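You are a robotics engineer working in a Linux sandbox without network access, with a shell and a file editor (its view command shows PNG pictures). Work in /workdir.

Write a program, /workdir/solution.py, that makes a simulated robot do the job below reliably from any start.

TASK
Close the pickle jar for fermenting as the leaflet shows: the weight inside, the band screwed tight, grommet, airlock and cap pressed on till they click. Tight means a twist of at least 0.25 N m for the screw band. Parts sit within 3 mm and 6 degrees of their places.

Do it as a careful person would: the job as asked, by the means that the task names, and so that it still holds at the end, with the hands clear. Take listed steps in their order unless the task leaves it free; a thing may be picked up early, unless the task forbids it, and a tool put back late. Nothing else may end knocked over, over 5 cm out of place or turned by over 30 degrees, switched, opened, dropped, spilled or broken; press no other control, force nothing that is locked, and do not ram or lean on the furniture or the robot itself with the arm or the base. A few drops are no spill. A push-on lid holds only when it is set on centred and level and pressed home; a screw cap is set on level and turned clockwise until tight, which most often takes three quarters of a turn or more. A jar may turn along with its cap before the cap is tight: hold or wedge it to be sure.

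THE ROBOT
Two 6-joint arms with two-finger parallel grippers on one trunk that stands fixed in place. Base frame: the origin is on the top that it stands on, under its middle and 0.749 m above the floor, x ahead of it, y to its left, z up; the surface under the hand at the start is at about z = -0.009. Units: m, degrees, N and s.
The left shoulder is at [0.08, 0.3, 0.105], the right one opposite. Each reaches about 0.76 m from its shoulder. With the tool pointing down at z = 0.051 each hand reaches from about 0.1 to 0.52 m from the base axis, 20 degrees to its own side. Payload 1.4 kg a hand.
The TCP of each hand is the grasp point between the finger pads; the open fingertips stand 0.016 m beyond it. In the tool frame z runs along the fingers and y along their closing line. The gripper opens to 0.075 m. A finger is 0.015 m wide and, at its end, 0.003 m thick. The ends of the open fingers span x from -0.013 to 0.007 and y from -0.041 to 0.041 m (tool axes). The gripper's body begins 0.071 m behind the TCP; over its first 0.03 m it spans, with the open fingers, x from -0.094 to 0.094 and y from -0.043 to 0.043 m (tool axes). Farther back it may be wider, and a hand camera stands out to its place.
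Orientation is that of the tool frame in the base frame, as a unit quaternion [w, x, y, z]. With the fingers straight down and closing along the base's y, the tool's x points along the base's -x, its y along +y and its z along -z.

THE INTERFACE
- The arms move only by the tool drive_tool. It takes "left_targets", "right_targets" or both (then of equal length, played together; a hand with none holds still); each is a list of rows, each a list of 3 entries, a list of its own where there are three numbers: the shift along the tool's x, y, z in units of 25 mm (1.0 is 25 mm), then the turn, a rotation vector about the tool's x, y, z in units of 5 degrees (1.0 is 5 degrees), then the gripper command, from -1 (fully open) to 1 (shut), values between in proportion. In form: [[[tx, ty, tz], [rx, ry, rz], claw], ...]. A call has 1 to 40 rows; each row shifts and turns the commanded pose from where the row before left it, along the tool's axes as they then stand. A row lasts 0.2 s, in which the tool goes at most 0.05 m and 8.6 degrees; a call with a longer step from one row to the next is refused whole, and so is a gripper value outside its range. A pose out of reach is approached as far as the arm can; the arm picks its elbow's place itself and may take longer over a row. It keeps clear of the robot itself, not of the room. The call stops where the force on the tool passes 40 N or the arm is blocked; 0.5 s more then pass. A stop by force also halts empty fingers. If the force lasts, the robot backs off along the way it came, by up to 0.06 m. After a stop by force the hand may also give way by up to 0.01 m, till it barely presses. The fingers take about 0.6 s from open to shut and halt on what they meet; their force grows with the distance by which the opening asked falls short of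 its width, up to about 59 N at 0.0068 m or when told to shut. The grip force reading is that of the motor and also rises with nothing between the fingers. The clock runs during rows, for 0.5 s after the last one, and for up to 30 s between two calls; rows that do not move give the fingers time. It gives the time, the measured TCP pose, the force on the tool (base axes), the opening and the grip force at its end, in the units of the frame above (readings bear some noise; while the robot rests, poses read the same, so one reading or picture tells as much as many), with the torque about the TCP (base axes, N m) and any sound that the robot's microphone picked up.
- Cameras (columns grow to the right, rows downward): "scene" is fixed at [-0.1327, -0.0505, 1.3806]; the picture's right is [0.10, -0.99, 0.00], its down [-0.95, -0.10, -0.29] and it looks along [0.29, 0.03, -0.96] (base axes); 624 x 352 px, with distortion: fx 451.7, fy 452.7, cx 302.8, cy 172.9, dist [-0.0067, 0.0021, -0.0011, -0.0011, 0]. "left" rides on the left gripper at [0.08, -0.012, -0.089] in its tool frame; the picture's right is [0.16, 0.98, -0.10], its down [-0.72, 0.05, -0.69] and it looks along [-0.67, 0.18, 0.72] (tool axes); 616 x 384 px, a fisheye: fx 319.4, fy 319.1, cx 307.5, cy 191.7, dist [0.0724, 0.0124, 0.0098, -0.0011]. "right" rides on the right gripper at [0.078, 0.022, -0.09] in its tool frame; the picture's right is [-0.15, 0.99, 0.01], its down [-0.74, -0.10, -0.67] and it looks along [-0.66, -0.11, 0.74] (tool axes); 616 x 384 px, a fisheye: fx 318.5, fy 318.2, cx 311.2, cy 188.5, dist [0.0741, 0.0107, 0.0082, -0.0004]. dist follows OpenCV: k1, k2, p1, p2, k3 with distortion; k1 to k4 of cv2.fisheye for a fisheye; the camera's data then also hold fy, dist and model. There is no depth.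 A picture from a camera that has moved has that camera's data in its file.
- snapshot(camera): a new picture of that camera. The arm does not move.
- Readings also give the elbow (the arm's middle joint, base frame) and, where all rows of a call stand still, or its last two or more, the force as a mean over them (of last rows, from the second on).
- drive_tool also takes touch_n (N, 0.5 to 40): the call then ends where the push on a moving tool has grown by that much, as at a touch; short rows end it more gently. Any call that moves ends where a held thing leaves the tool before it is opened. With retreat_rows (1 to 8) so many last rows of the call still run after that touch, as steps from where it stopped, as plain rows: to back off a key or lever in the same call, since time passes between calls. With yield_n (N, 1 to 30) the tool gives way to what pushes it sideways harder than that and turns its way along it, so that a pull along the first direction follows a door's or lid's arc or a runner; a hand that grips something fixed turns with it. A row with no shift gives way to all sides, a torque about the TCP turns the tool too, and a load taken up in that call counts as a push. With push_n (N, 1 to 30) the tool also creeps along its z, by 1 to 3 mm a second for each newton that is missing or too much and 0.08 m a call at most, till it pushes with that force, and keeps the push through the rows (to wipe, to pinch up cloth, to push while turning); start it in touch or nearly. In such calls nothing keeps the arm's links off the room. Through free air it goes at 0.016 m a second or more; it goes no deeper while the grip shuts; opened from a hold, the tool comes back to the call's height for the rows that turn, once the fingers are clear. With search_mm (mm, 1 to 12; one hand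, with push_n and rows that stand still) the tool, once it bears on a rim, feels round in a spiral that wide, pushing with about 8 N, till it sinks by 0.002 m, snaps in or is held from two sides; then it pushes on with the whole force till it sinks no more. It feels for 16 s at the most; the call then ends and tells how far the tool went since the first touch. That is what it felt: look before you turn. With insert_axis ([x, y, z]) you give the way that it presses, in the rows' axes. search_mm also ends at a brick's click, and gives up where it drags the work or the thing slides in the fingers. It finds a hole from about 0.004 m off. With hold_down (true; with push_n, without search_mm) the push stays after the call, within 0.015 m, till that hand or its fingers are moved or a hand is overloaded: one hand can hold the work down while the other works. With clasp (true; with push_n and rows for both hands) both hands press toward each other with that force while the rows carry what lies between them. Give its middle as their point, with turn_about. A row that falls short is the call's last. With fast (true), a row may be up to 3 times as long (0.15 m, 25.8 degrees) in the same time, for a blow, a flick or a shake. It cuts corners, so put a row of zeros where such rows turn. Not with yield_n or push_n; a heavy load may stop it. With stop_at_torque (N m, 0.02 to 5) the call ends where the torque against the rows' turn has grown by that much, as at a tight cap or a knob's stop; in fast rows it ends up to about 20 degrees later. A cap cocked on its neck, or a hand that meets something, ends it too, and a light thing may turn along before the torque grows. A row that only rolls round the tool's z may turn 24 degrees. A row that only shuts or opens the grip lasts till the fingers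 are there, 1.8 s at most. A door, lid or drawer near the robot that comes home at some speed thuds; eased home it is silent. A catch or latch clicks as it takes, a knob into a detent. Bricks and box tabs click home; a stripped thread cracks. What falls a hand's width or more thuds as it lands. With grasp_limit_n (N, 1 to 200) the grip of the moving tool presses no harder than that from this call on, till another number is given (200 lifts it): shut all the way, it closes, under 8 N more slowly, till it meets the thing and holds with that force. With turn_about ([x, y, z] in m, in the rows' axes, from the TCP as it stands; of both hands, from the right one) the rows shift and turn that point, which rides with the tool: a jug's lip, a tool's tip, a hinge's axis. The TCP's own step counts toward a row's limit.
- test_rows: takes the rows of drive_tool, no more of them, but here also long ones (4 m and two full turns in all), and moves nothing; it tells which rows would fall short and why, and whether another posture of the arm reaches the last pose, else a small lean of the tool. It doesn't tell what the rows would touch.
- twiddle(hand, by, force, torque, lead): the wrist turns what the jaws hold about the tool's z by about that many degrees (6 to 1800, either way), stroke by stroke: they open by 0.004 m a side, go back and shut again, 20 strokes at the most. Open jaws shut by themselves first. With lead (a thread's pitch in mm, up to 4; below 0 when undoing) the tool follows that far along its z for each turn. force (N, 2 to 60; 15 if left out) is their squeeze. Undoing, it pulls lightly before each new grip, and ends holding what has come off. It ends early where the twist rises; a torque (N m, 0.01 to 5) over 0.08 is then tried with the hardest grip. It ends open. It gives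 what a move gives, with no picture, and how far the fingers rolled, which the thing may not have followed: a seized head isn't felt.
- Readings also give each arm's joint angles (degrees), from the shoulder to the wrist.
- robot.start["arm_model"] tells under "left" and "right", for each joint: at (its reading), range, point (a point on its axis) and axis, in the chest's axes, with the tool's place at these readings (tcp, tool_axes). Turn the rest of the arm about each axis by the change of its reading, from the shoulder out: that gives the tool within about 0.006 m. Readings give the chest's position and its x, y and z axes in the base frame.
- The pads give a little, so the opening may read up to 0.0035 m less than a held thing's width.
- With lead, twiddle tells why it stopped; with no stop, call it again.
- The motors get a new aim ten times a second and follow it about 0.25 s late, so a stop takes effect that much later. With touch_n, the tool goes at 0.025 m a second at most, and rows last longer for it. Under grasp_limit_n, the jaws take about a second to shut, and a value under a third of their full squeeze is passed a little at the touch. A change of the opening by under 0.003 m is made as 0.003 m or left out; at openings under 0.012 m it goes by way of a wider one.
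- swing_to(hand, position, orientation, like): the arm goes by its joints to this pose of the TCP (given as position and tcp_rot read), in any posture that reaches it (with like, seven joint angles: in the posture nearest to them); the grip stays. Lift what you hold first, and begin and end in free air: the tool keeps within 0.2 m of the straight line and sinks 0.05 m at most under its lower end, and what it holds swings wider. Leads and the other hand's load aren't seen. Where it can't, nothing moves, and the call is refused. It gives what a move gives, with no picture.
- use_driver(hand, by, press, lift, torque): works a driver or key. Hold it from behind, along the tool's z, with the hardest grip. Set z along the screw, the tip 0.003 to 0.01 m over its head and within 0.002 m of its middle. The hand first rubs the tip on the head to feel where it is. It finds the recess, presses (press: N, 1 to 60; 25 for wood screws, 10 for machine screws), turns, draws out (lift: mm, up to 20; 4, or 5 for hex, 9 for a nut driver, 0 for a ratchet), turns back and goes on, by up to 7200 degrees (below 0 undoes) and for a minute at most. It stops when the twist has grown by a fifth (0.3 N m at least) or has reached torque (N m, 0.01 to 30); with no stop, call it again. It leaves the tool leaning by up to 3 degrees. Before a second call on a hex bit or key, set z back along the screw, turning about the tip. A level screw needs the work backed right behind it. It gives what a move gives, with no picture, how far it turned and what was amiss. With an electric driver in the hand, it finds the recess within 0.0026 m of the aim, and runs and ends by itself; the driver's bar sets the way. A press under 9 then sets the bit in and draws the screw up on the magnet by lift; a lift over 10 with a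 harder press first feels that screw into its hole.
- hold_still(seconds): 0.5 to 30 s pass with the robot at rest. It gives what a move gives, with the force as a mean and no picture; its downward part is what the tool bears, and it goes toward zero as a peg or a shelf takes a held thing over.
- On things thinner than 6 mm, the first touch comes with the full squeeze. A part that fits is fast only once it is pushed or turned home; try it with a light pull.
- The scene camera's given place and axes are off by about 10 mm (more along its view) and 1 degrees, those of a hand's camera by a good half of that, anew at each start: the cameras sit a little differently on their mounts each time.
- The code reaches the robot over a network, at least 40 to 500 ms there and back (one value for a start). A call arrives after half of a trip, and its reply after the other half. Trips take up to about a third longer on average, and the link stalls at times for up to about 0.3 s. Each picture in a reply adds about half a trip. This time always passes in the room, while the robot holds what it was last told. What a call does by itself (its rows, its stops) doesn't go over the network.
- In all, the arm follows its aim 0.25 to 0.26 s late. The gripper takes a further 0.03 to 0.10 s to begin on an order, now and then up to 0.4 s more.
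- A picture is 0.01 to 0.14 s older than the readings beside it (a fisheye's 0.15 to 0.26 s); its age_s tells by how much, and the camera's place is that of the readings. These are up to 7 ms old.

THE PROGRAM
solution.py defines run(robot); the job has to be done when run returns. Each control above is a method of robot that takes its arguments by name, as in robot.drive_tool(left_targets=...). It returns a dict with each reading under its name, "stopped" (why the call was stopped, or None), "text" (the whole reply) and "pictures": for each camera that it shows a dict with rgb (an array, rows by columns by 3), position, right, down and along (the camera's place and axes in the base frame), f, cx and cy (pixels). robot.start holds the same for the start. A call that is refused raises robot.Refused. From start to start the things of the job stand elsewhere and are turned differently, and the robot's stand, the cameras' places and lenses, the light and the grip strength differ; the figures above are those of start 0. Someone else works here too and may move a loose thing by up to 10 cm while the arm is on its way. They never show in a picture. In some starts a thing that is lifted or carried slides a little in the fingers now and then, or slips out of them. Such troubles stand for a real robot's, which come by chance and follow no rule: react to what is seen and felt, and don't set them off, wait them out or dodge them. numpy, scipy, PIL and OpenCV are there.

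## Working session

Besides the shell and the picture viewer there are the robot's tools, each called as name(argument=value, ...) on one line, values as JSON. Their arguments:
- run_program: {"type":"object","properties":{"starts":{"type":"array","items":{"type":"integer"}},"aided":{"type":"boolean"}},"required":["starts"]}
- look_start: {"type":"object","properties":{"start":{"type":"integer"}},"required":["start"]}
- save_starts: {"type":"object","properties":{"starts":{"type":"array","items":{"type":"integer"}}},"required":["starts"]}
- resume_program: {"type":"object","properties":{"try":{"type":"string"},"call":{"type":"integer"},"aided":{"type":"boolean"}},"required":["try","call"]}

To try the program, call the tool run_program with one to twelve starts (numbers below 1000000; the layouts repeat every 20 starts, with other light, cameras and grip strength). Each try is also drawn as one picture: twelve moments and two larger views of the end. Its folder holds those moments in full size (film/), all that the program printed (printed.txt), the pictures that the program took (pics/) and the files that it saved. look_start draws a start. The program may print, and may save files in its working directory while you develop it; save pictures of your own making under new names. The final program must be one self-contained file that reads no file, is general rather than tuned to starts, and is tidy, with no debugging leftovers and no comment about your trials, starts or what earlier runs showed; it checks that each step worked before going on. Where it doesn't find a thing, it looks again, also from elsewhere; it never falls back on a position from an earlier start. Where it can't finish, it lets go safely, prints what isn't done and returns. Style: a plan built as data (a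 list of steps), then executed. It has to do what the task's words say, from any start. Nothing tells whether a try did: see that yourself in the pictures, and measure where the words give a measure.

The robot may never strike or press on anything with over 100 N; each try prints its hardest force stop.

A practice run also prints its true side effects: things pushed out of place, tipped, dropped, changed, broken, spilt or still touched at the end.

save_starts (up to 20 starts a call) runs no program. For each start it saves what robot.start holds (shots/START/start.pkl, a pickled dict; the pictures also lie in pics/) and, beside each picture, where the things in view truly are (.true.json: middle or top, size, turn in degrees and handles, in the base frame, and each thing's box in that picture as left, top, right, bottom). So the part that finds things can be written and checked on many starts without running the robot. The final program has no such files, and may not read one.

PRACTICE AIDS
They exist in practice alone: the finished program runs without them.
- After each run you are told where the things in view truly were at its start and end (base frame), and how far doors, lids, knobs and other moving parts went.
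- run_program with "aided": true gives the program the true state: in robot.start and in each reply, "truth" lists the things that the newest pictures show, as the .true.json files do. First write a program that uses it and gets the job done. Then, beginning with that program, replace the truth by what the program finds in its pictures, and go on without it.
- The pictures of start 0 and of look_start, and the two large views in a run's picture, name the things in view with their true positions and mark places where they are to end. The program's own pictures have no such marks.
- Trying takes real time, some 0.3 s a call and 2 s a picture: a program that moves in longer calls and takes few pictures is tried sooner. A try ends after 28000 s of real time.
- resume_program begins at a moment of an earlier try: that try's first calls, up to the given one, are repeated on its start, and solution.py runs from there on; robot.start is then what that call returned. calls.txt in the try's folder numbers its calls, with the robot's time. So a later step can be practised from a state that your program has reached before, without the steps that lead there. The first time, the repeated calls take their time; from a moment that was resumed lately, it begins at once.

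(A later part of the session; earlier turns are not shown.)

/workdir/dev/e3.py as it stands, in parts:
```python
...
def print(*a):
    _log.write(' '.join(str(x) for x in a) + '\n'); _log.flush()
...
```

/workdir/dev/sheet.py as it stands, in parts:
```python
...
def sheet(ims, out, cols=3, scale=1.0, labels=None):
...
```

```bash
cd /workdir && cut -c1-260 runs/005_start3/log.txt | awk '/=== pick/{print; next} {print}' | sed -n 1,400p | grep -v "^$" | cut -c1-200 | awk 'NR>75 && NR<200'
```

```text
right go [ 0.277 -0.338  0.27 ] err [ -82.1  299.8 -101.1] [-0.9 10.4 70.3] F [-5.3 -5.1 -7.6] M [ 0.12  0.11 -0.18] w 0.0749 0.0 t 72.6 {'right hand out of reach, approached as far as the arm can': '
left go [0.261 0.042 0.157] err [12.5  2.6  7.3] [-0.5 -3.4  4.5] F [2.7 3.8 0.7] M [-0.47  0.27  0.16] w 0.0247 0.1 t 75.1 {'left hand out of reach, approached as far as the arm can': "row 1 (row 1: 
   ## glass weight rel [16.  5. 11.] tilt 3 yaw 9.0 jar [0.261, 0.042, 0.073] 0 -130.0 {}
left go [0.274 0.045 0.19 ] err [ -0.3  -0.1 -24.8] [3.4 3.  0.6] F [4.7 2.6 2.3] M [-0.59  0.19  0.2 ] w 0.0249 0.1 t 76.0 {'left hand out of reach, approached as far as the arm can': 'row 1 (row 1: 
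left go [0.239 0.064 0.177] err [ 8.7 -5.5 -3.9] [-0.  -0.8  1.2] F [ 3.3 -0.6  2.9] M [-0.16  0.25  0.2 ] w 0.0251 0.1 t 77.2 {'left hand out of reach, approached as far as the arm can': 'row 2 (row 
   ## glass weight rel [17.  5. 11.] tilt 0 yaw 9.0 jar [0.261, 0.042, 0.073] 0 -130.0 {}
left go [0.195 0.126 0.27 ] err [ 6.1 -6.3 -6.5] [-0.6 -0.4 -0.1] F [-0.6 -1.8 -1.4] M [-0.05 -0.07  0.06] w 0.0251 0.1 t 79.0 
left go [0.277 0.338 0.27 ] err [ 6.2 -6.4 -5.5] [-0.4 -0.1 -0.6] F [1.4 2.3 1.9] M [ 0.02  0.05 -0.1 ] w 0.0251 0.1 t 81.4 
=== pick sealing ring left
left go [0.414 0.119 0.212] err [ 2.2 -8.5 -3.3] [-0.3  0.1 -0.2] F [-3.7  3.1 -3. ] M [ 0.03  0.   -0.04] w 0.0718 0.0 t 83.7 
left go [0.413 0.119 0.061] err [ 3.1 -8.7 -2.8] [-0.6 -0.1 -0. ] F [ 0.5 -0.5  1.9] M [ 0.03  0.05 -0.02] w 0.0718 0.0 t 85.3 
left go [0.413 0.119 0.039] err [ 4.5 -9.9 -2. ] [-0.5  0.  -0.1] F [-0.1  0.9  1.6] M [ 0.    0.01 -0.03] w 0.0718 0.1 t 86.6 
left go [0.413 0.119 0.031] err [-0.3  1.2  3. ] [-0.4 -0.  -0.1] F [ 1.6 -0.4  1.8] M [0.01 0.03 0.  ] w 0.0718 0.1 t 90.6 
left go [0.413 0.118 0.029] err [-0.   0.6  1.6] [-0.3 -0.  -0.1] F [-2.   0.   0.9] M [ 0.02 -0.01 -0.01] w 0.0272 6.8 t 96.2 
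   ## sealing ring rel [ 156.   79. -120.] tilt 0 yaw 28.0 jar [0.261, 0.042, 0.073] 0 -130.0 {}
left go [0.413 0.119 0.061] err [ 0.1 -0.5 -1.1] [-0.3  0.1 -0.1] F [-0.4  0.4 -2.2] M [-0.04 -0.05  0.  ] w 0.0272 6.3 t 97.7 
   ## sealing ring rel [156.  79. -91.] tilt 0 yaw 28.0 jar [0.261, 0.042, 0.073] 0 -130.0 {}
left go [0.414 0.119 0.212] err [ 1.1  1.  -1.1] [-0.1 -0.  -0.3] F [ 4.9 -2.6  2. ] M [0.03 0.   0.05] w 0.0272 6.3 t 99.6 
left go [0.221 0.088 0.253] err [-0.  -0.   1.2] [-0.2 -0.  -0.3] F [ 1.1 -2.4  2.3] M [ 0.01 -0.02  0.01] w 0.0272 7.0 t 101.5 
left go [0.258 0.04  0.182] err [-2.6  8.6  8.9] [-0.3 -1.2  0.8] F [1.5 2.2 1. ] M [-0.37  0.02  0.15] w 0.0256 11.4 t 103.9 {'left hand out of reach, approached as far as the arm can': 'row 3 (row 3
left go [0.258 0.04  0.168] err [-2.5  8.7 22.5] [-4.2 -4.3  0.8] F [1.7 1.9 2.4] M [-0.3   0.1   0.12] w 0.0255 10.9 t 104.8 {'left hand out of reach, approached as far as the arm can': 'row 1 (row 1
right go [ 0.207 -0.018  0.148] err [17.2 19.9 13.6] [ 4.6 -4.4  0.6] F [1.4 2.2 2.2] M [-0.07  0.03  0.01] w 0.075 0.1 t 106.3 
right go [ 0.209 -0.016  0.178] err [-5.6 -9.9 -4.2] [-1.8  1.2 -0.2] F [-1.  -5.2 -1.8] M [ 0.46 -0.06 -0.21] w 0.075 0.0 t 107.9 
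left go [ 0.13  -0.014  0.185] err [124.4  63.8   5.7] [0.1 0.1 0. ] F [1.4 4.3 0.8] M [-0.43  0.17  0.14] w 0.0255 10.5 t 108.8 {'left hand out of reach, approached as far as the arm can': 'row 1 (ro
   ## sealing ring rel [-1. 10. 38.] tilt 6 yaw 4.0 jar [0.261, 0.042, 0.073] 0 -130.0 {}
left go [0.256 0.041 0.19 ] err [-0.9  7.9  0. ] [0.1 0.1 0. ] F [-0.7  5.6 -0.3] M [-0.43  0.11  0.07] w 0.0255 9.9 t 109.8 {'left hand out of reach, approached as far as the arm can': 'row 1 (row 1:
   ## sealing ring rel [ 0. 10. 38.] tilt 6 yaw 4.0 jar [0.261, 0.042, 0.073] 0 -130.0 {}
left go [0.256 0.033 0.19 ] err [-0.9 15.9  0. ] [0.1 0.1 0. ] F [ 1.5  5.9 -1.4] M [-0.38  0.19  0.12] w 0.0255 10.5 t 110.7 {'left hand out of reach, approached as far as the arm can': 'row 1 (row 1
   ## sealing ring rel [ 0. 10. 38.] tilt 6 yaw 4.0 jar [0.261, 0.042, 0.073] 0 -130.0 {}
left go [0.255 0.041 0.19 ] err [0. 8. 0.] [0. 0. 0.] F [-0.3  6.2 -1. ] M [-0.36  0.15  0.09] w 0.0255 10.7 t 111.6 {'left hand out of reach, approached as far as the arm can': 'row 1 (row 1: the arm
   ## sealing ring rel [ 0. 10. 38.] tilt 6 yaw 4.0 jar [0.261, 0.042, 0.073] 0 -130.0 {}
left go [0.255 0.041 0.187] err [0.3 7.4 1.8] [-0.1 -0.1 -0. ] F [3.1 3.3 3.1] M [-0.39  0.23  0.12] w 0.0255 10.3 t 113.1 
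   ## sealing ring rel [ 0.  9. 37.] tilt 6 yaw 4.0 jar [0.261, 0.042, 0.073] 0 -130.0 {}
left go [0.255 0.041 0.184] err [0.5 6.6 3.6] [-0.2 -0.1  0.1] F [4.3 1.9 4. ] M [-0.42  0.25  0.16] w 0.0255 10.4 t 114.0 
   ## sealing ring rel [ 0.  8. 35.] tilt 6 yaw 4.0 jar [0.261, 0.042, 0.073] 0 -130.0 {}
left go [0.255 0.041 0.181] err [0.5 6.6 6.6] [-0.2 -0.1  0.1] F [2.5 2.7 4.1] M [-0.41  0.19  0.09] w 0.0255 10.5 t 115.0 
   ## sealing ring rel [ 0.  8. 35.] tilt 6 yaw 4.0 jar [0.261, 0.042, 0.073] 0 -130.0 {}
left go [0.255 0.041 0.178] err [0.5 6.6 9.6] [-0.2 -0.1  0.1] F [3.9 2.4 4. ] M [-0.39  0.19  0.16] w 0.0255 10.4 t 115.9 {'left hand out of reach, approached as far as the arm can': 'row 1 (row 1: t
   ## sealing ring rel [ 0.  8. 35.] tilt 6 yaw 4.0 jar [0.261, 0.042, 0.073] 0 -130.0 {}
left go [0.255 0.041 0.175] err [1.5 6.2 9.8] [-0.5 -0.3  0.1] F [3.5 1.6 6.6] M [-0.52  0.18  0.14] w 0.0256 10.6 t 116.8 
   ## sealing ring rel [ 1.  7. 32.] tilt 6 yaw 4.0 jar [0.261, 0.042, 0.073] 0 -130.0 {}
right go [ 0.277 -0.338  0.27 ] err [-73.8 310.8 -96.8] [-0.6  5.9 72. ] F [-1.9 -4.2 -4.1] M [ 0.35 -0.1  -0.12] w 0.075 0.0 t 118.3 {'right hand out of reach, approached as far as the arm can': 'row
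left go [0.255 0.041 0.175] err [3.8 8.7 9.3] [ 0.1 -0.8  0.9] F [5.3 3.  4.3] M [-0.48  0.35  0.26] w 0.037 0.1 t 119.7 
   ## sealing ring rel [ 2.  0. 10.] tilt 60 yaw -27.0 jar [0.261, 0.042, 0.073] 0 -130.0 {}
left go [0.258 0.05  0.21 ] err [-0.5  1.9 -2.9] [0.7 0.3 0. ] F [ 0.9  2.8 -3.4] M [-0.15  0.1   0.19] w 0.0372 0.0 t 121.0 
left go [0.239 0.064 0.177] err [ 12.2 -12.8  11.7] [-3.6 -2.8  0.7] F [5.9 1.3 5.9] M [-0.56  0.4   0.31] w 0.037 0.1 t 122.0 {'left hand out of reach, approached as far as the arm can': 'row 2 (row 
   ## sealing ring rel [ 2.  0. 10.] tilt 60 yaw -27.0 jar [0.261, 0.042, 0.073] 0 -130.0 {}
left go [0.195 0.126 0.27 ] err [-4.4  3.5 -2.3] [ 1.8  2.9 -2.2] F [-1.  -0.5 -1.8] M [-0.04 -0.04  0.07] w 0.0376 0.1 t 123.9 
left go [0.277 0.338 0.27 ] err [ 1.8 -1.4  1.5] [ 1.8  3.1 -3. ] F [ 2.  -0.1  3.1] M [-0.05  0.06 -0.06] w 0.0376 0.1 t 126.2 
=== pick vented lid right
right go [ 0.303 -0.086  0.217] err [ 7.2 10.1  5.4] [ 2.8 -2.7  0.9] F [-2.7 -1.1 -3.8] M [ 0.   -0.09 -0.01] w 0.072 0.1 t 127.7 
right go [ 0.302 -0.086  0.065] err [-4.4  0.8  1.8] [ 0.5  0.5 -0. ] F [-0.5 -0.7  2.3] M [0.   0.04 0.03] w 0.072 0.0 t 129.2 
right go [ 0.302 -0.086  0.043] err [-4.3  0.7  0.8] [ 0.4  0.6 -0.1] F [-1.6 -0.7  1.5] M [-0.05  0.08  0.04] w 0.072 0.1 t 130.5 
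right go [ 0.302 -0.086  0.035] err [-3.2  0.1  0.7] [ 0.2  0.6 -0. ] F [0.5 0.4 0.6] M [-0.02  0.01  0.05] w 0.072 0.0 t 134.6 
right go [ 0.306 -0.086  0.035] err [-3.3  1.1  0.1] [ 0.2  0.5 -0.3] F [ 0.5  0.3 -0.3] M [ 0.01 -0.05 -0.01] w 0.0528 10.8 t 140.1 
   ## vented lid rel [  48. -137. -120.] tilt 0 yaw -83.0 jar [0.261, 0.042, 0.073] 0 -130.0 {}
right go [ 0.302 -0.086  0.065] err [-1.5  0.9 -0.1] [ 0.4  0.5 -0.1] F [ 0.3 -1.5 -3.1] M [ 0.05 -0.04  0.02] w 0.0528 10.3 t 141.7 
   ## vented lid rel [  46. -139.  -91.] tilt 0 yaw -83.0 jar [0.261, 0.042, 0.073] 0 -130.0 {}
right go [ 0.303 -0.086  0.217] err [-0.3  0.3  0.6] [ 0.4  0.4 -0.3] F [ 0.7  1.  -1.4] M [ 0.06 -0.06  0.01] w 0.0528 11.2 t 143.5 
right go [0.219 0.    0.26 ] err [-1.2 -0.1  1.8] [ 0.5  0.4 -0.2] F [ 0.9  0.4 -1.3] M [ 0.05 -0.02  0.  ] w 0.0528 10.8 t 145.0 
right go [0.251 0.053 0.19 ] err [-1.8  0.4  0.6] [ 0.9  0.5 -0.3] F [-2.  -3.6 -2.8] M [ 0.04 -0.02  0.  ] w 0.0528 10.4 t 146.4 
right go [0.251 0.053 0.175] err [-1.4 -0.7  4.6] [ 0.6  0.1 -0.5] F [-2.5 -5.1  1.4] M [-0.01 -0.07 -0.01] w 0.0528 9.7 t 147.3 
left go [0.208 0.104 0.142] err [-0.3 11.2  4.9] [1.3 1.2 2.1] F [3.2 3.7 3.7] M [-0.67  0.23  0.17] w 0.0382 3.6 t 149.6 
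left go [0.208 0.103 0.175] err [-16.1  24.5 -19.9] [3.6 1.4 1.1] F [ 1.2 13.7 -3.9] M [-1.05  0.18  0.68] w 0.0384 4.7 t 151.0 {'left hand out of reach, approached as far as the arm can': 'row 2 (row
right go [0.214 0.164 0.169] err [  25.3 -141.9    3.2] [-7.   2.7  1.1] F [ -2.4 -12.6  -2.3] M [ 0.97 -0.19  0.22] w 0.0526 9.5 t 151.9 {'right hand out of reach, approached as far as the arm can': 
   ## vented lid rel [-12. -36.  19.] tilt 21 yaw -57.0 jar [0.261, 0.042, 0.073] 0 -130.0 {}
right go [0.249 0.051 0.173] err [ -7.6 -25.7   2.8] [-2.4  0.6  0.1] F [ -4.8 -21.2  -4.4] M [ 1.35 -0.35  0.28] w 0.0526 9.1 t 152.8 {'right hand out of reach, approached as far as the arm can': 'ro
   ## vented lid rel [-10. -34.  24.] tilt 19 yaw -57.0 jar [0.261, 0.042, 0.073] 0 -130.0 {}
right go [0.249 0.053 0.175] err [ -8.  -27.1   0. ] [0. 0. 0.] F [ -5.  -21.1  -2.4] M [ 1.28 -0.4   0.3 ] w 0.0526 9.9 t 153.8 {'right hand out of reach, approached as far as the arm can': 'row 1 (r
   ## vented lid rel [-10. -34.  24.] tilt 19 yaw -57.0 jar [0.261, 0.042, 0.073] 0 -130.0 {}
right go [0.249 0.053 0.175] err [ -8.  -27.2   0. ] [0. 0. 0.] F [ -5.7 -19.9  -4.4] M [ 1.29 -0.39  0.3 ] w 0.0526 10.1 t 154.7 {'right hand out of reach, approached as far as the arm can': 'row 1 (
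   ## vented lid rel [-10. -34.  24.] tilt 19 yaw -57.0 jar [0.261, 0.042, 0.073] 0 -130.0 {}
right go [0.241 0.026 0.172] err [-0.4  0.2  1.8] [0.1 0.2 0.1] F [ -1.5 -11.    5.3] M [ 1.09 -0.26  0.3 ] w 0.0526 9.0 t 156.2 
   ## vented lid rel [-11. -33.  22.] tilt 19 yaw -57.0 jar [0.261, 0.042, 0.073] 0 -130.0 {}
right go [0.241 0.026 0.169] err [-2.   2.7  1.7] [0.4 0.8 0.3] F [ -1.5 -10.5   7.5] M [ 1.2  -0.27  0.31] w 0.0526 9.0 t 157.1 
   ## vented lid rel [-13. -31.  19.] tilt 19 yaw -57.0 jar [0.261, 0.042, 0.073] 0 -130.0 {}
right go [0.241 0.026 0.166] err [-2.1  2.7  4.7] [0.4 0.8 0.3] F [ -1.7 -10.5   6.9] M [ 1.23 -0.29  0.34] w 0.0526 9.3 t 158.0 
   ## vented lid rel [-13. -31.  19.] tilt 19 yaw -57.0 jar [0.261, 0.042, 0.073] 0 -130.0 {}
right go [0.241 0.026 0.163] err [-3.3  4.4  4.7] [1.  1.1 0.4] F [ -2.4 -11.3   9.3] M [ 1.45 -0.41  0.33] w 0.0526 9.6 t 158.9 
   ## vented lid rel [-15. -28.  16.] tilt 19 yaw -57.0 jar [0.261, 0.042, 0.073] 0 -130.0 {}
left go [0.277 0.338 0.27 ] err [ -87.3 -199.4 -117.2] [  5.5  11.  -57.1] F [ 4.3 13.  -4.2] M [-1.08  0.67  1.02] w 0.0388 6.5 t 160.5 {'left hand out of reach, approached as far as the arm can': 'r
right go [0.241 0.026 0.163] err [-1.   3.5  4. ] [ 1.   0.9 -0. ] F [ -3.6 -14.9   4.5] M [ 1.38 -0.27  0.27] w 0.0642 0.0 t 161.6 
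   ## vented lid rel [ -61. -104. -114.] tilt 20 yaw 27.0 jar [0.261, 0.042, 0.073] 0 -130.0 {}
right go [0.241 0.026 0.188] err [ 5.4 -3.4 -7.8] [-1.4 -0.8 -1.2] F [  0.4 -12.2  -7.3] M [ 0.61 -0.18  0.11] w 0.0642 0.1 t 162.9 
right go [0.235 0.027 0.184] err [ 11.    4.4 -13.4] [ 0.1 -2.1 -3.4] F [ 5.9 -5.4 -2.4] M [ 0.39  0.24 -0.11] w 0.064 0.1 t 164.0 
   ## vented lid rel [ -61. -104. -114.] tilt 20 yaw 27.0 jar [0.261, 0.042, 0.073] 0 -130.0 {}
right go [ 0.171 -0.11   0.27 ] err [ 7.  18.8 -7.9] [ 9.6 -1.   1.7] F [-0.5  1.9  1.4] M [ 0.08 -0.02 -0.06] w 0.0648 0.1 t 166.3 
right go [ 0.277 -0.338  0.27 ] err [3.  1.5 0.6] [-0.3 -0.1  1.1] F [-1.9 -0.1 -3.9] M [-0.05 -0.06  0.04] w 0.0648 0.1 t 169.0 
=== pick screw band left
left go [0.349 0.156 0.212] err [  6.8 -47.   14.5] [-8.1 -2.2 -7.4] F [-3.6  0.6 -3.7] M [ 0.05 -0.1   0.01] w 0.0747 0.1 t 171.0 
left go [0.347 0.156 0.065] err [-2.  -1.4 -1.4] [-0.3  0.5 -0.3] F [-0.2 -0.9  1.9] M [ 0.    0.02 -0.01] w 0.0747 0.1 t 172.7 
left go [0.347 0.156 0.043] err [-2.1 -1.7 -1.7] [-0.3  0.6 -0.3] F [-0.4 -1.   1.4] M [ 0.03  0.05 -0.05] w 0.0747 0.1 t 174.1 
left go [0.347 0.156 0.035] err [-2.6 -1.  -0.8] [-0.3  0.6 -0.2] F [0.4 0.2 1.5] M [ 0.01  0.05 -0.02] w 0.0747 0.1 t 178.1 
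left go [0.35  0.157 0.037] err [-2.4 -1.2 -2.2] [-0.4  0.4  0.2] F [-1.8 -0.2  0.4] M [ 0.07 -0.03  0.01] w 0.061 36.2 t 182.9 
   ## screw band rel [  89.  115. -114.] tilt 0 yaw -111.0 jar [0.261, 0.042, 0.073] 0 -130.0 {}
left go [0.347 0.156 0.065] err [-1.3 -1.4 -2.6] [-0.3  0.6 -0.2] F [ 2.  -0.2 -1.6] M [-0.04 -0.03 -0.03] w 0.061 36.3 t 184.2 
   ## screw band rel [ 88. 115. -87.] tilt 0 yaw -111.0 jar [0.261, 0.042, 0.073] 0 -130.0 {}
left go [0.349 0.156 0.212] err [-1.9 -0.9 -3.4] [-0.3  0.1  0. ] F [-0.8  0.7 -2.8] M [-0.02 -0.05 -0.04] w 0.061 36.2 t 186.1 
left go [0.222 0.087 0.253] err [-0.2  0.8 -0.7] [-0.2  0.5  0.4] F [ 0.7 -1.5  0.3] M [-0.02  0.   -0.03] w 0.061 36.2 t 187.6 
left go [0.258 0.039 0.191] err [-1.  -0.4 -2.4] [-0.5  0.2  0.3] F [-0.6  2.1 -3.1] M [-0.04 -0.05  0.06] w 0.0606 34.7 t 188.9 
left go [0.258 0.039 0.178] err [6.9 2.2 0.7] [ 0.1 -2.4  0.3] F [-0.3  3.6  2. ] M [-0.02 -0.16  0.04] w 0.0606 34.5 t 189.8 
right go [ 0.207 -0.018  0.154] err [ 44.3 -31.5   6.7] [ -1.   -3.6 -19.8] F [ 1.8 -4.6  0.8] M [ 0.39  0.25 -0.07] w 0.0614 0.1 t 192.8 {'stopped': 'stopped in row 10 (right hand): the force on the 
right go [ 0.209 -0.016  0.184] err [-2.7 -3.5 -1.3] [ 0.  -0.3  1.4] F [-1.7 -2.8 -2.9] M [-0.03  0.02 -0.04] w 0.0642 0.2 t 194.7 {'stops so far': '1, the hardest at 42 N'}
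left go [ 0.188 -0.053  0.172] err [ 47.8 152.5   6.8] [14.2  4.8 -7.6] F [-1.9  3.2 -3.7] M [ 0.04 -0.05 -0.06] w 0.0606 33.7 t 195.5 {'left hand out of reach, approached as far as the arm can': 'row
   ## screw band rel [-23.  64.  28.] tilt 13 yaw -149.0 jar [0.261, 0.042, 0.073] 0 -130.0 {}
left go [0.254 0.049 0.178] err [-18.4  51.2   0. ] [0. 0. 0.] F [-2.4  2.9 -2.4] M [ 0.05 -0.02 -0.04] w 0.0606 33.9 t 196.4 {'left hand out of reach, approached as far as the arm can': 'row 1 (row 1
   ## screw band rel [-23.  64.  28.] tilt 13 yaw -149.0 jar [0.261, 0.042, 0.073] 0 -130.0 {}
left go [0.254 0.049 0.178] err [-18.4  51.2   0. ] [0. 0. 0.] F [-3.3  4.7 -3.2] M [ 0.07 -0.01 -0.06] w 0.0606 34.6 t 197.4 {'left hand out of reach, approached as far as the arm can': 'row 1 (row 1
   ## screw band rel [-23.  64.  28.] tilt 13 yaw -149.0 jar [0.261, 0.042, 0.073] 0 -130.0 {}
left go [0.254 0.049 0.178] err [-18.4  51.2   0. ] [0. 0. 0.] F [-1.7  4.5 -2.8] M [ 0.07  0.01 -0.06] w 0.0606 33.7 t 198.3 {'left hand out of reach, approached as far as the arm can': 'row 1 (row 1
   ## screw band rel [-23.  64.  28.] tilt 13 yaw -149.0 jar [0.261, 0.042, 0.073] 0 -130.0 {}
left go [0.236 0.1   0.175] err [0. 0. 3.] [0. 0. 0.] F [-2.4  3.6 -3.4] M [ 0.05  0.03 -0.09] w 0.0606 33.9 t 199.8 {'left hand out of reach, approached as far as the arm can': 'row 1 (row 1: the arm
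   ## screw band rel [-23.  64.  28.] tilt 13 yaw -149.0 jar [0.261, 0.042, 0.073] 0 -130.0 {}
left go [0.236 0.1   0.172] err [0. 0. 6.] [0. 0. 0.] F [-2.2  4.  -2.6] M [ 0.05  0.   -0.04] w 0.0606 34.7 t 200.7 {'left hand out of reach, approached as far as the arm can': 'row 1 (row 1: the arm
   ## screw band rel [-23.  64.  28.] tilt 13 yaw -149.0 jar [0.261, 0.042, 0.073] 0 -130.0 {}
left go [0.236 0.1   0.169] err [0. 0. 9.] [0. 0. 0.] F [-2.9  3.7 -2.4] M [ 0.07  0.02 -0.09] w 0.0606 34.0 t 201.6 {'left hand out of reach, approached as far as the arm can': 'row 1 (row 1: the arm
   ## screw band rel [-23.  64.  28.] tilt 13 yaw -149.0 jar [0.261, 0.042, 0.073] 0 -130.0 {}
left go [0.236 0.1   0.166] err [ 0.  0. 12.] [0. 0. 0.] F [-2.4  3.8 -2.8] M [ 0.05 -0.02 -0.01] w 0.0606 34.4 t 202.6 {'stops so far': '1, the hardest at 42 N'}
   ## screw band rel [-23.  64.  28.] tilt 13 yaw -149.0 jar [0.261, 0.042, 0.073] 0 -130.0 {}
left go [0.236 0.1   0.175] err [0. 0. 3.] [0. 0. 0.] F [-1.5  3.9 -3.2] M [ 0.06 -0.02 -0.06] w 0.0606 34.2 t 203.5 {'left hand out of reach, approached as far as the arm can': 'row 1 (row 1: the arm
   ## screw band rel [-23.  64.  28.] tilt 13 yaw -149.0 jar [0.261, 0.042, 0.073] 0 -130.0 {}
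left go [0.236 0.1   0.172] err [0. 0. 6.] [0. 0. 0.] F [-1.8  4.8 -2.6] M [ 0.06 -0.02 -0.03] w 0.0606 33.8 t 204.4 {'stops so far': '1, the hardest at 42 N'}
   ## screw band rel [-23.  64.  28.] tilt 13 yaw -149.0 jar [0.261, 0.042, 0.073] 0 -130.0 {}
left go [0.236 0.1   0.169] err [0. 0. 9.] [0. 0. 0.] F [-2.2  3.7 -2.8] M [ 0.05 -0.03 -0.03] w 0.0606 34.4 t 205.3 {'stops so far': '1, the hardest at 42 N'}
```

```bash
cd /workdir/dev && cat sheet.py && python -c "
import pickle
L=pickle.load(open('../runs/005_start3/log.pkl','rb'))
print([(i,l['tag'],l['cam']) for i,l in enumerate(L)])
"; cat t_fing3.py; cat t_err2.py
```

```text
import sys, pickle, numpy as np, cv2
def sheet(ims, out, cols=3, scale=1.0, labels=None):
    ims=[cv2.resize(np.ascontiguousarray(i),None,fx=scale,fy=scale,interpolation=cv2.INTER_CUBIC if scale>1 else cv2.INTER_AREA) for i in ims]
    h=max(i.shape[0] for i in ims); w=max(i.shape[1] for i in ims)
    rows=-(-len(ims)//cols)
    S=np.zeros((rows*h,cols*w,3),np.uint8)
    for k,i in enumerate(ims):
        if i.ndim==2: i=np.dstack([i]*3)
        S[k//cols*h:k//cols*h+i.shape[0],k%cols*w:k%cols*w+i.shape[1]]=i
        if labels: cv2.putText(S,str(labels[k]),(k%cols*w+3,k//cols*h+13),0,0.45,(0,255,0),1)
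    cv2.imwrite(out,S[...,::-1])
[(0, 'pre pickle jar', 'left'), (1, 'held pickle jar', 'left'), (2, '', 'scene'), (3, 'pre glass weight', 'left'), (4, 'held glass weight', 'left'), (5, 'side glass weight', 'right'), (6, 'over glass weight', 'left'), (7, 'watch glass weight', 'right'), (8, 'down glass weight', 'left'), (9, 'watchdown glass weight', 'right'), (10, 'after glass weight', 'left'), (11, 'pre sealing ring', 'left'), (12, 'held sealing ring', 'left'), (13, 'side sealing ring', 'right'), (14, 'over sealing ring', 'left'), (15, 'watch sealing ring', 'right'), (16, 'down sealing ring', 'left'), (17, 'watchdown sealing ring', 'right'), (18, 'after sealing ring', 'left'), (19, 'pre vented lid', 'right'), (20, 'held vented lid', 'right'), (21, 'side vented lid', 'left'), (22, 'over vented lid', 'right'), (23, 'watch vented lid', 'left'), (24, 'down vented lid', 'right'), (25, 'watchdown vented lid', 'left'), (26, 'after vented lid', 'right'), (27, 'pre screw band', 'left'), (28, 'held screw band', 'left'), (29, 'side screw band', 'right'), (30, 'over screw band', 'left'), (31, 'watch screw band', 'right'), (32, 'down screw band', 'left'), (33, 'watchdown screw band', 'right'), (34, 'after screw band', 'left'), (35, 'pre grommet', 'right'), (36, 'held grommet', 'right'), (37, 'side grommet', 'left'), (38, 'over grommet', 'right'), (39, 'watch grommet', 'left'), (40, 'down grommet', 'right'), (41, 'watchdown grommet', 'left'), (42, 'after grommet', 'right'), (43, 'pre airlock', 'right'), (44, 'held airlock', 'right'), (45, 'side airlock', 'left'), (46, 'over airlock', 'right'), (47, 'watch airlock', 'left'), (48, 'down airlock', 'right'), (49, 'watchdown airlock', 'left'), (50, 'after airlock', 'right'), (51, 'pre airlock float', 'right'), (52, 'held airlock float', 'right'),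 (53, 'side airlock float', 'left'), (54, 'over airlock float', 'right'), (55, 'watch airlock float', 'left'), (56, 'down airlock float', 'right'), (57, 'watchdown airlock float', 'left'), (58, 'after airlock float', 'right'), (59, 'pre airlock cap', 'right'), (60, 'held airlock cap', 'right'), (61, 'side airlock cap', 'left'), (62, 'over airlock cap', 'right'), (63, 'watch airlock cap', 'left'), (64, 'down airlock cap', 'right'), (65, 'watchdown airlock cap', 'left'), (66, 'after airlock cap', 'right')]
from fit0 import *
from sheet import *
from scipy.optimize import least_squares
V=np.array([(5,0,16),(-10,0,16),(-46,0,-32),(5,2.5,16),(7,8,-8),(12,27,-55),(14,28,-67)],float)
E=[(1,2,14),(0,1,4),(3,4,8),(4,5,18),(5,6,4),(0,3,1)]
def pts(V,w):
    P,T,I=[],[],[]
    for sg in (1,-1):
        W=V*[1,sg,1]+[0,sg*w/2,0]
        for k,(i,j,n) in enumerate(E):
            s=(np.arange(n)[:,None]+1)/(n+1)
            P.append(W[i]+s*(W[j]-W[i]));T.append(unit(W[j]-W[i])*sg*(1 if k<2 else -1)+0*s);I+= [k]*n
    return np.vstack(P)/1e3,np.vstack(T),np.array(I)
cams=[]
def add(pic,rd,h):
    c=prep(Cam(pic)); R=quat_R(rd[h+'_tcp_rot']); p=np.array(rd[h+'_position'])
    c.p0=(c.p-p)@R; c.R0=R.T@c.R; c.p,c.R=c.p0.copy(),c.R0.copy(); c.w=rd[h+'_gripper_width']*1e3; c.h=h
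    cams.append(c)
for s in range(40):
    st=pickle.load(open(f'../shots/{s}/start.pkl','rb'))
    for h in ('left','right'): add(st['pictures'][h],st,h)
def setx(c,x): c.p=c.p0+c.R0@x[:3]/1e3; c.R=c.R0@rotv(np.radians(x[3:]))
def init(c):
    setx(c,np.zeros(6))
    P,T,I=pts(V,c.w); u,t,n=normals(c,P,T)
    g=np.log(cv2.GaussianBlur(c.im.max(2),(0,0),1.2)+10)
    G=np.stack(np.meshgrid(np.arange(-12,12.1,.7),np.arange(-12,12.1,.7),np.arange(-20,21,2.)),-1).reshape(-1,3)
    U=c.proj(P[None]-(G@c.R0.T/1e3)[:,None])
    def at(U): return g[np.clip(U[...,1].round().astype(int),0,383),np.clip(U[...,0].round().astype(int),0,615)]
    sc=np.tanh((at(U+2.5*n)-at(U-2.5*n))*3).mean(1)
    return np.r_[G[sc.argmax()],0,0,0],sc.max(),sc.min()

V,X=pickle.load(open('fing.pkl','rb'))
V[5]=(6.2,25.5,-56);V[6]=(8,26,-65)
for k,c in enumerate(cams): c.k=k
for s in (0,1,2,3,8,10):
    L=pickle.load(open(f'../runs/004_start{s}/log.pkl','rb'))
    for l in L:
        if l['tag']=='fingers' and l['read']['left_gripper_width']>0.01:
            for r in range(3): add(l['pictures']['left'],l['read'],'left'); cams[-1].k=2*s
for it,reach in enumerate((10,8,6,4,3,2,2,2,2,2)):
    n=80; H=np.zeros((6*n+21,6*n+21)); b=np.zeros(6*n+21); rs=[]
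    for c in cams:
        k=c.k
        setx(c,X[k]); P,T,I=pts(V,c.w); u,nn,off,wt,ins=measure(c,P,T,reach)
        if c.w<55: wt=wt*(P[:,1]*c.p[1]<0)
        wt=wt/(1+(off/(0.25*reach))**2)/0.7**2
        J=[]
        for j in range(6):
            x=X[k].copy();x[j]+=.01;setx(c,x);J.append(((c.proj(P)-u)*nn).sum(1)/.01)
        setx(c,X[k])
        for j in range(21):
            v=V.copy();v.flat[j]+=.01;J.append(((c.proj(pts(v,c.w)[0])-u)*nn).sum(1)/.01)
        J=np.array(J).T; idx=np.r_[6*k+np.arange(6),6*n+np.arange(21)]
        H[np.ix_(idx,idx)]+=J.T@(J*wt[:,None]); b[idx]+=J.T@(wt*off); rs.append(np.median(abs(off)))
    pr=np.tile(1/np.array([3,3,6,.5,.5,.5])**2,n)
    H[np.arange(6*n),np.arange(6*n)]+=pr; b[:6*n]-=pr*X.ravel()
    d=np.full(21,0.1); d[[8,20]]=1e9
    H[6*n+np.arange(21),6*n+np.arange(21)]+=d
    dx=np.linalg.solve(H,b); X+=dx[:6*n].reshape(n,6); V=V+dx[6*n:].reshape(7,3)
    if it>6: print(V.round(2).tolist(),np.round(np.percentile(rs,[50,90,100]),2))
for h in (0,1): print(X[h::2].mean(0).round(2),X[h::2].std(0).round(2),abs(X[h::2]).max(0).round(1))
print(np.round(rs[80::3],2))
pickle.dump((V,X),open('fing2.pkl','wb'))
ims=[]
for k in (16,17,80+4*9+6):
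    c=cams[k];setx(c,X[c.k]);im=cv2.resize(c.rgb,None,fx=4,fy=4,interpolation=cv2.INTER_CUBIC);draw(im,c,pts(V,c.w)[0],k=4)
    for sg in (1,-1):
        draw(im,c,(V*[1,sg,1]+[0,sg*c.w/2,0])/1e3,(255,0,0),4)
        u=(c.proj(np.array([0,sg*c.w/2e3,0.005]))*4).astype(int); ims.append(im[u[1]-150:u[1]+200,u[0]-130:u[0]+130])
sheet(ims,'../v/a.png',6)
from fit0 import *
import pickle
D=pickle.load(open('poses.pkl','rb'))
np.set_printoptions(linewidth=200,suppress=True,precision=2)
def cols(k,d,model):
    p,R,P,A=k.fk(d['q'],True); c=d['p0']
    tw=[np.r_[np.cross(A[j],c-P[j]),A[j]] for j in range(6)]
    C=[t*np.pi/180 for t in tw]; sig=[2]*6
    if 'g' in model:
        ms=[(1.2,(P[1]+P[2])/2,1),(1.0,(P[2]+P[3])/2,2),(0.4,P[4],3),(0.9,P[5]+R[:,2]*0.03,5)]
        for j in (1,2,3,4):
            tau=sum(np.cross(x-P[j],[0,0,-9.8*m])@A[j] for m,x,l in ms if l>=j)
            C.append(tw[j]*tau*np.pi/180); sig.append(1)
    if 'l' in model:
        for j in range(6): C.append(tw[j]*(d['q'][j]-k.at[j])*np.pi/180); sig.append(1)
    if 'f' in model:
        rd=LL[d['s']][d['i']]['read'];F=np.array(rd[d['h']+'_force']);M=np.array(rd[d['h']+'_moment'])
        for j in range(6):
            tau=np.cross(A[j],p-P[j])@F+A[j]@M
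            C.append(tw[j]*np.tanh(tau/(0.5 if j<3 else 0.1))*np.pi/180); sig.append(.3)
    if 'p' in model:
        for j in (4,5):
            tau=np.cross(P[5]+R[:,2]*0.03+R[:,0]*0.02-P[j],[0,0,-9.8])@A[j]
            C.append(tw[j]*np.tanh(tau/0.03)*np.pi/180); sig.append(.5)
    if 'v' in model:
        q0=np.radians(LL[d['s']][d['i']-1]['read'][d['h']+'_joint angles'])[Kin.J]
        for j in range(6): C.append(tw[j]*np.tanh((d['q'][j]-q0[j])/0.02)*np.pi/180); sig.append(.3)
    if 'r' in model:
        for j in range(2): C.append(np.r_[np.cross(np.eye(3)[j],c-P[0]),np.eye(3)[j]]*np.pi/180); sig.append(.5)
    if 'b' in model:
        for j in range(3): C.append(np.eye(6)[j]*1e-3); sig.append(4)
    if 'm' in model:
        for j in range(3): C.append(np.r_[np.cross(R[:,j],c-p),R[:,j]]*np.pi/180); sig.append(0.4)
        for j in range(3): C.append(np.r_[R[:,j],0,0,0]*1e-3); sig.append(0.7)
    return np.array(C).T,np.array(sig)
LL={s:[{'read':l['read']} for l in pickle.load(open(f'../runs/004_start{s}/log.pkl','rb'))] for s in (0,1,2,3,8,10)}
for model in ('bm','fbm','pbm','vbm','rbm','gfpvrbm'):
  XS=[];CH=[]
  print(model)
  for s in (0,1,2,3,8,10):
    st=pickle.load(open(f'../shots/{s}/start.pkl','rb'))
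    for h in ('left','right'):
        k=Kin(st['arm_model'][h],np.array(st['chest position']))
        ds=[d for d in D if d['s']==s and d['h']==h and d['sc']>0.3 and d['med']<0.8]
        if len(ds)<5: continue
        ws=np.ones(len(ds))
        for it in range(5):
            H=0;b=0;S=[]
            for d,w in zip(ds,ws):
                C,sig=cols(k,d,model); e=np.r_[d['p']-d['p0'],logr(d['R']@d['R0'].T)]
                W=np.linalg.inv(np.linalg.inv(d['H']+np.eye(6))*2+np.diag(np.r_[[5e-4]*3,[.002]*3]**2))
                H=H+w*C.T@W@C;b=b+w*C.T@W@e;S.append((C,e,W))
            x=np.linalg.solve(H+np.diag(1/sig**2),b)
            r=np.array([e-C@x for C,e,W in S]); chi=np.array([ri@W@ri/6 for ri,(C,e,W) in zip(r,S)]); ws=1/(1+chi/4)
        XS.append(x);CH.append([np.median(chi),np.median(np.linalg.norm(r[:,:3],axis=1))*1e3,np.degrees(np.median(np.linalg.norm(r[:,3:],axis=1)))])
        if 0: print(s,h[0],len(ds),'chi %.1f mm %.1f deg %.2f'%(np.median(chi),np.median(np.linalg.norm(r[:,:3],axis=1))*1e3,np.degrees(np.median(np.linalg.norm(r[:,3:],axis=1)))),x[:-6])
  print(np.mean(CH,0),'\n mean',np.mean(XS,0),'\n std',np.std(XS,0))
```

```bash
cd /workdir/dev && python -c "
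from sheet import *
L=pickle.load(open('../runs/005_start3/log.pkl','rb'))
idx=[0,4,6,12,20,28,36,44,52]
ims=[L[i]['pictures'][L[i]['cam']]['rgb'][::-1,::-1] for i in idx]
sheet(ims,'../v/a.png',3,1.0,[L[i]['tag'] for i in idx])
idx=[21,29,37,45,53,61,46,54,62]
ims=[L[i]['pictures'][L[i]['cam']]['rgb'][::-1,::-1] for i in idx]
sheet(ims,'../v/b.png',3,1.0,[L[i]['tag'] for i in idx])
"
```

```text
(no output)
```

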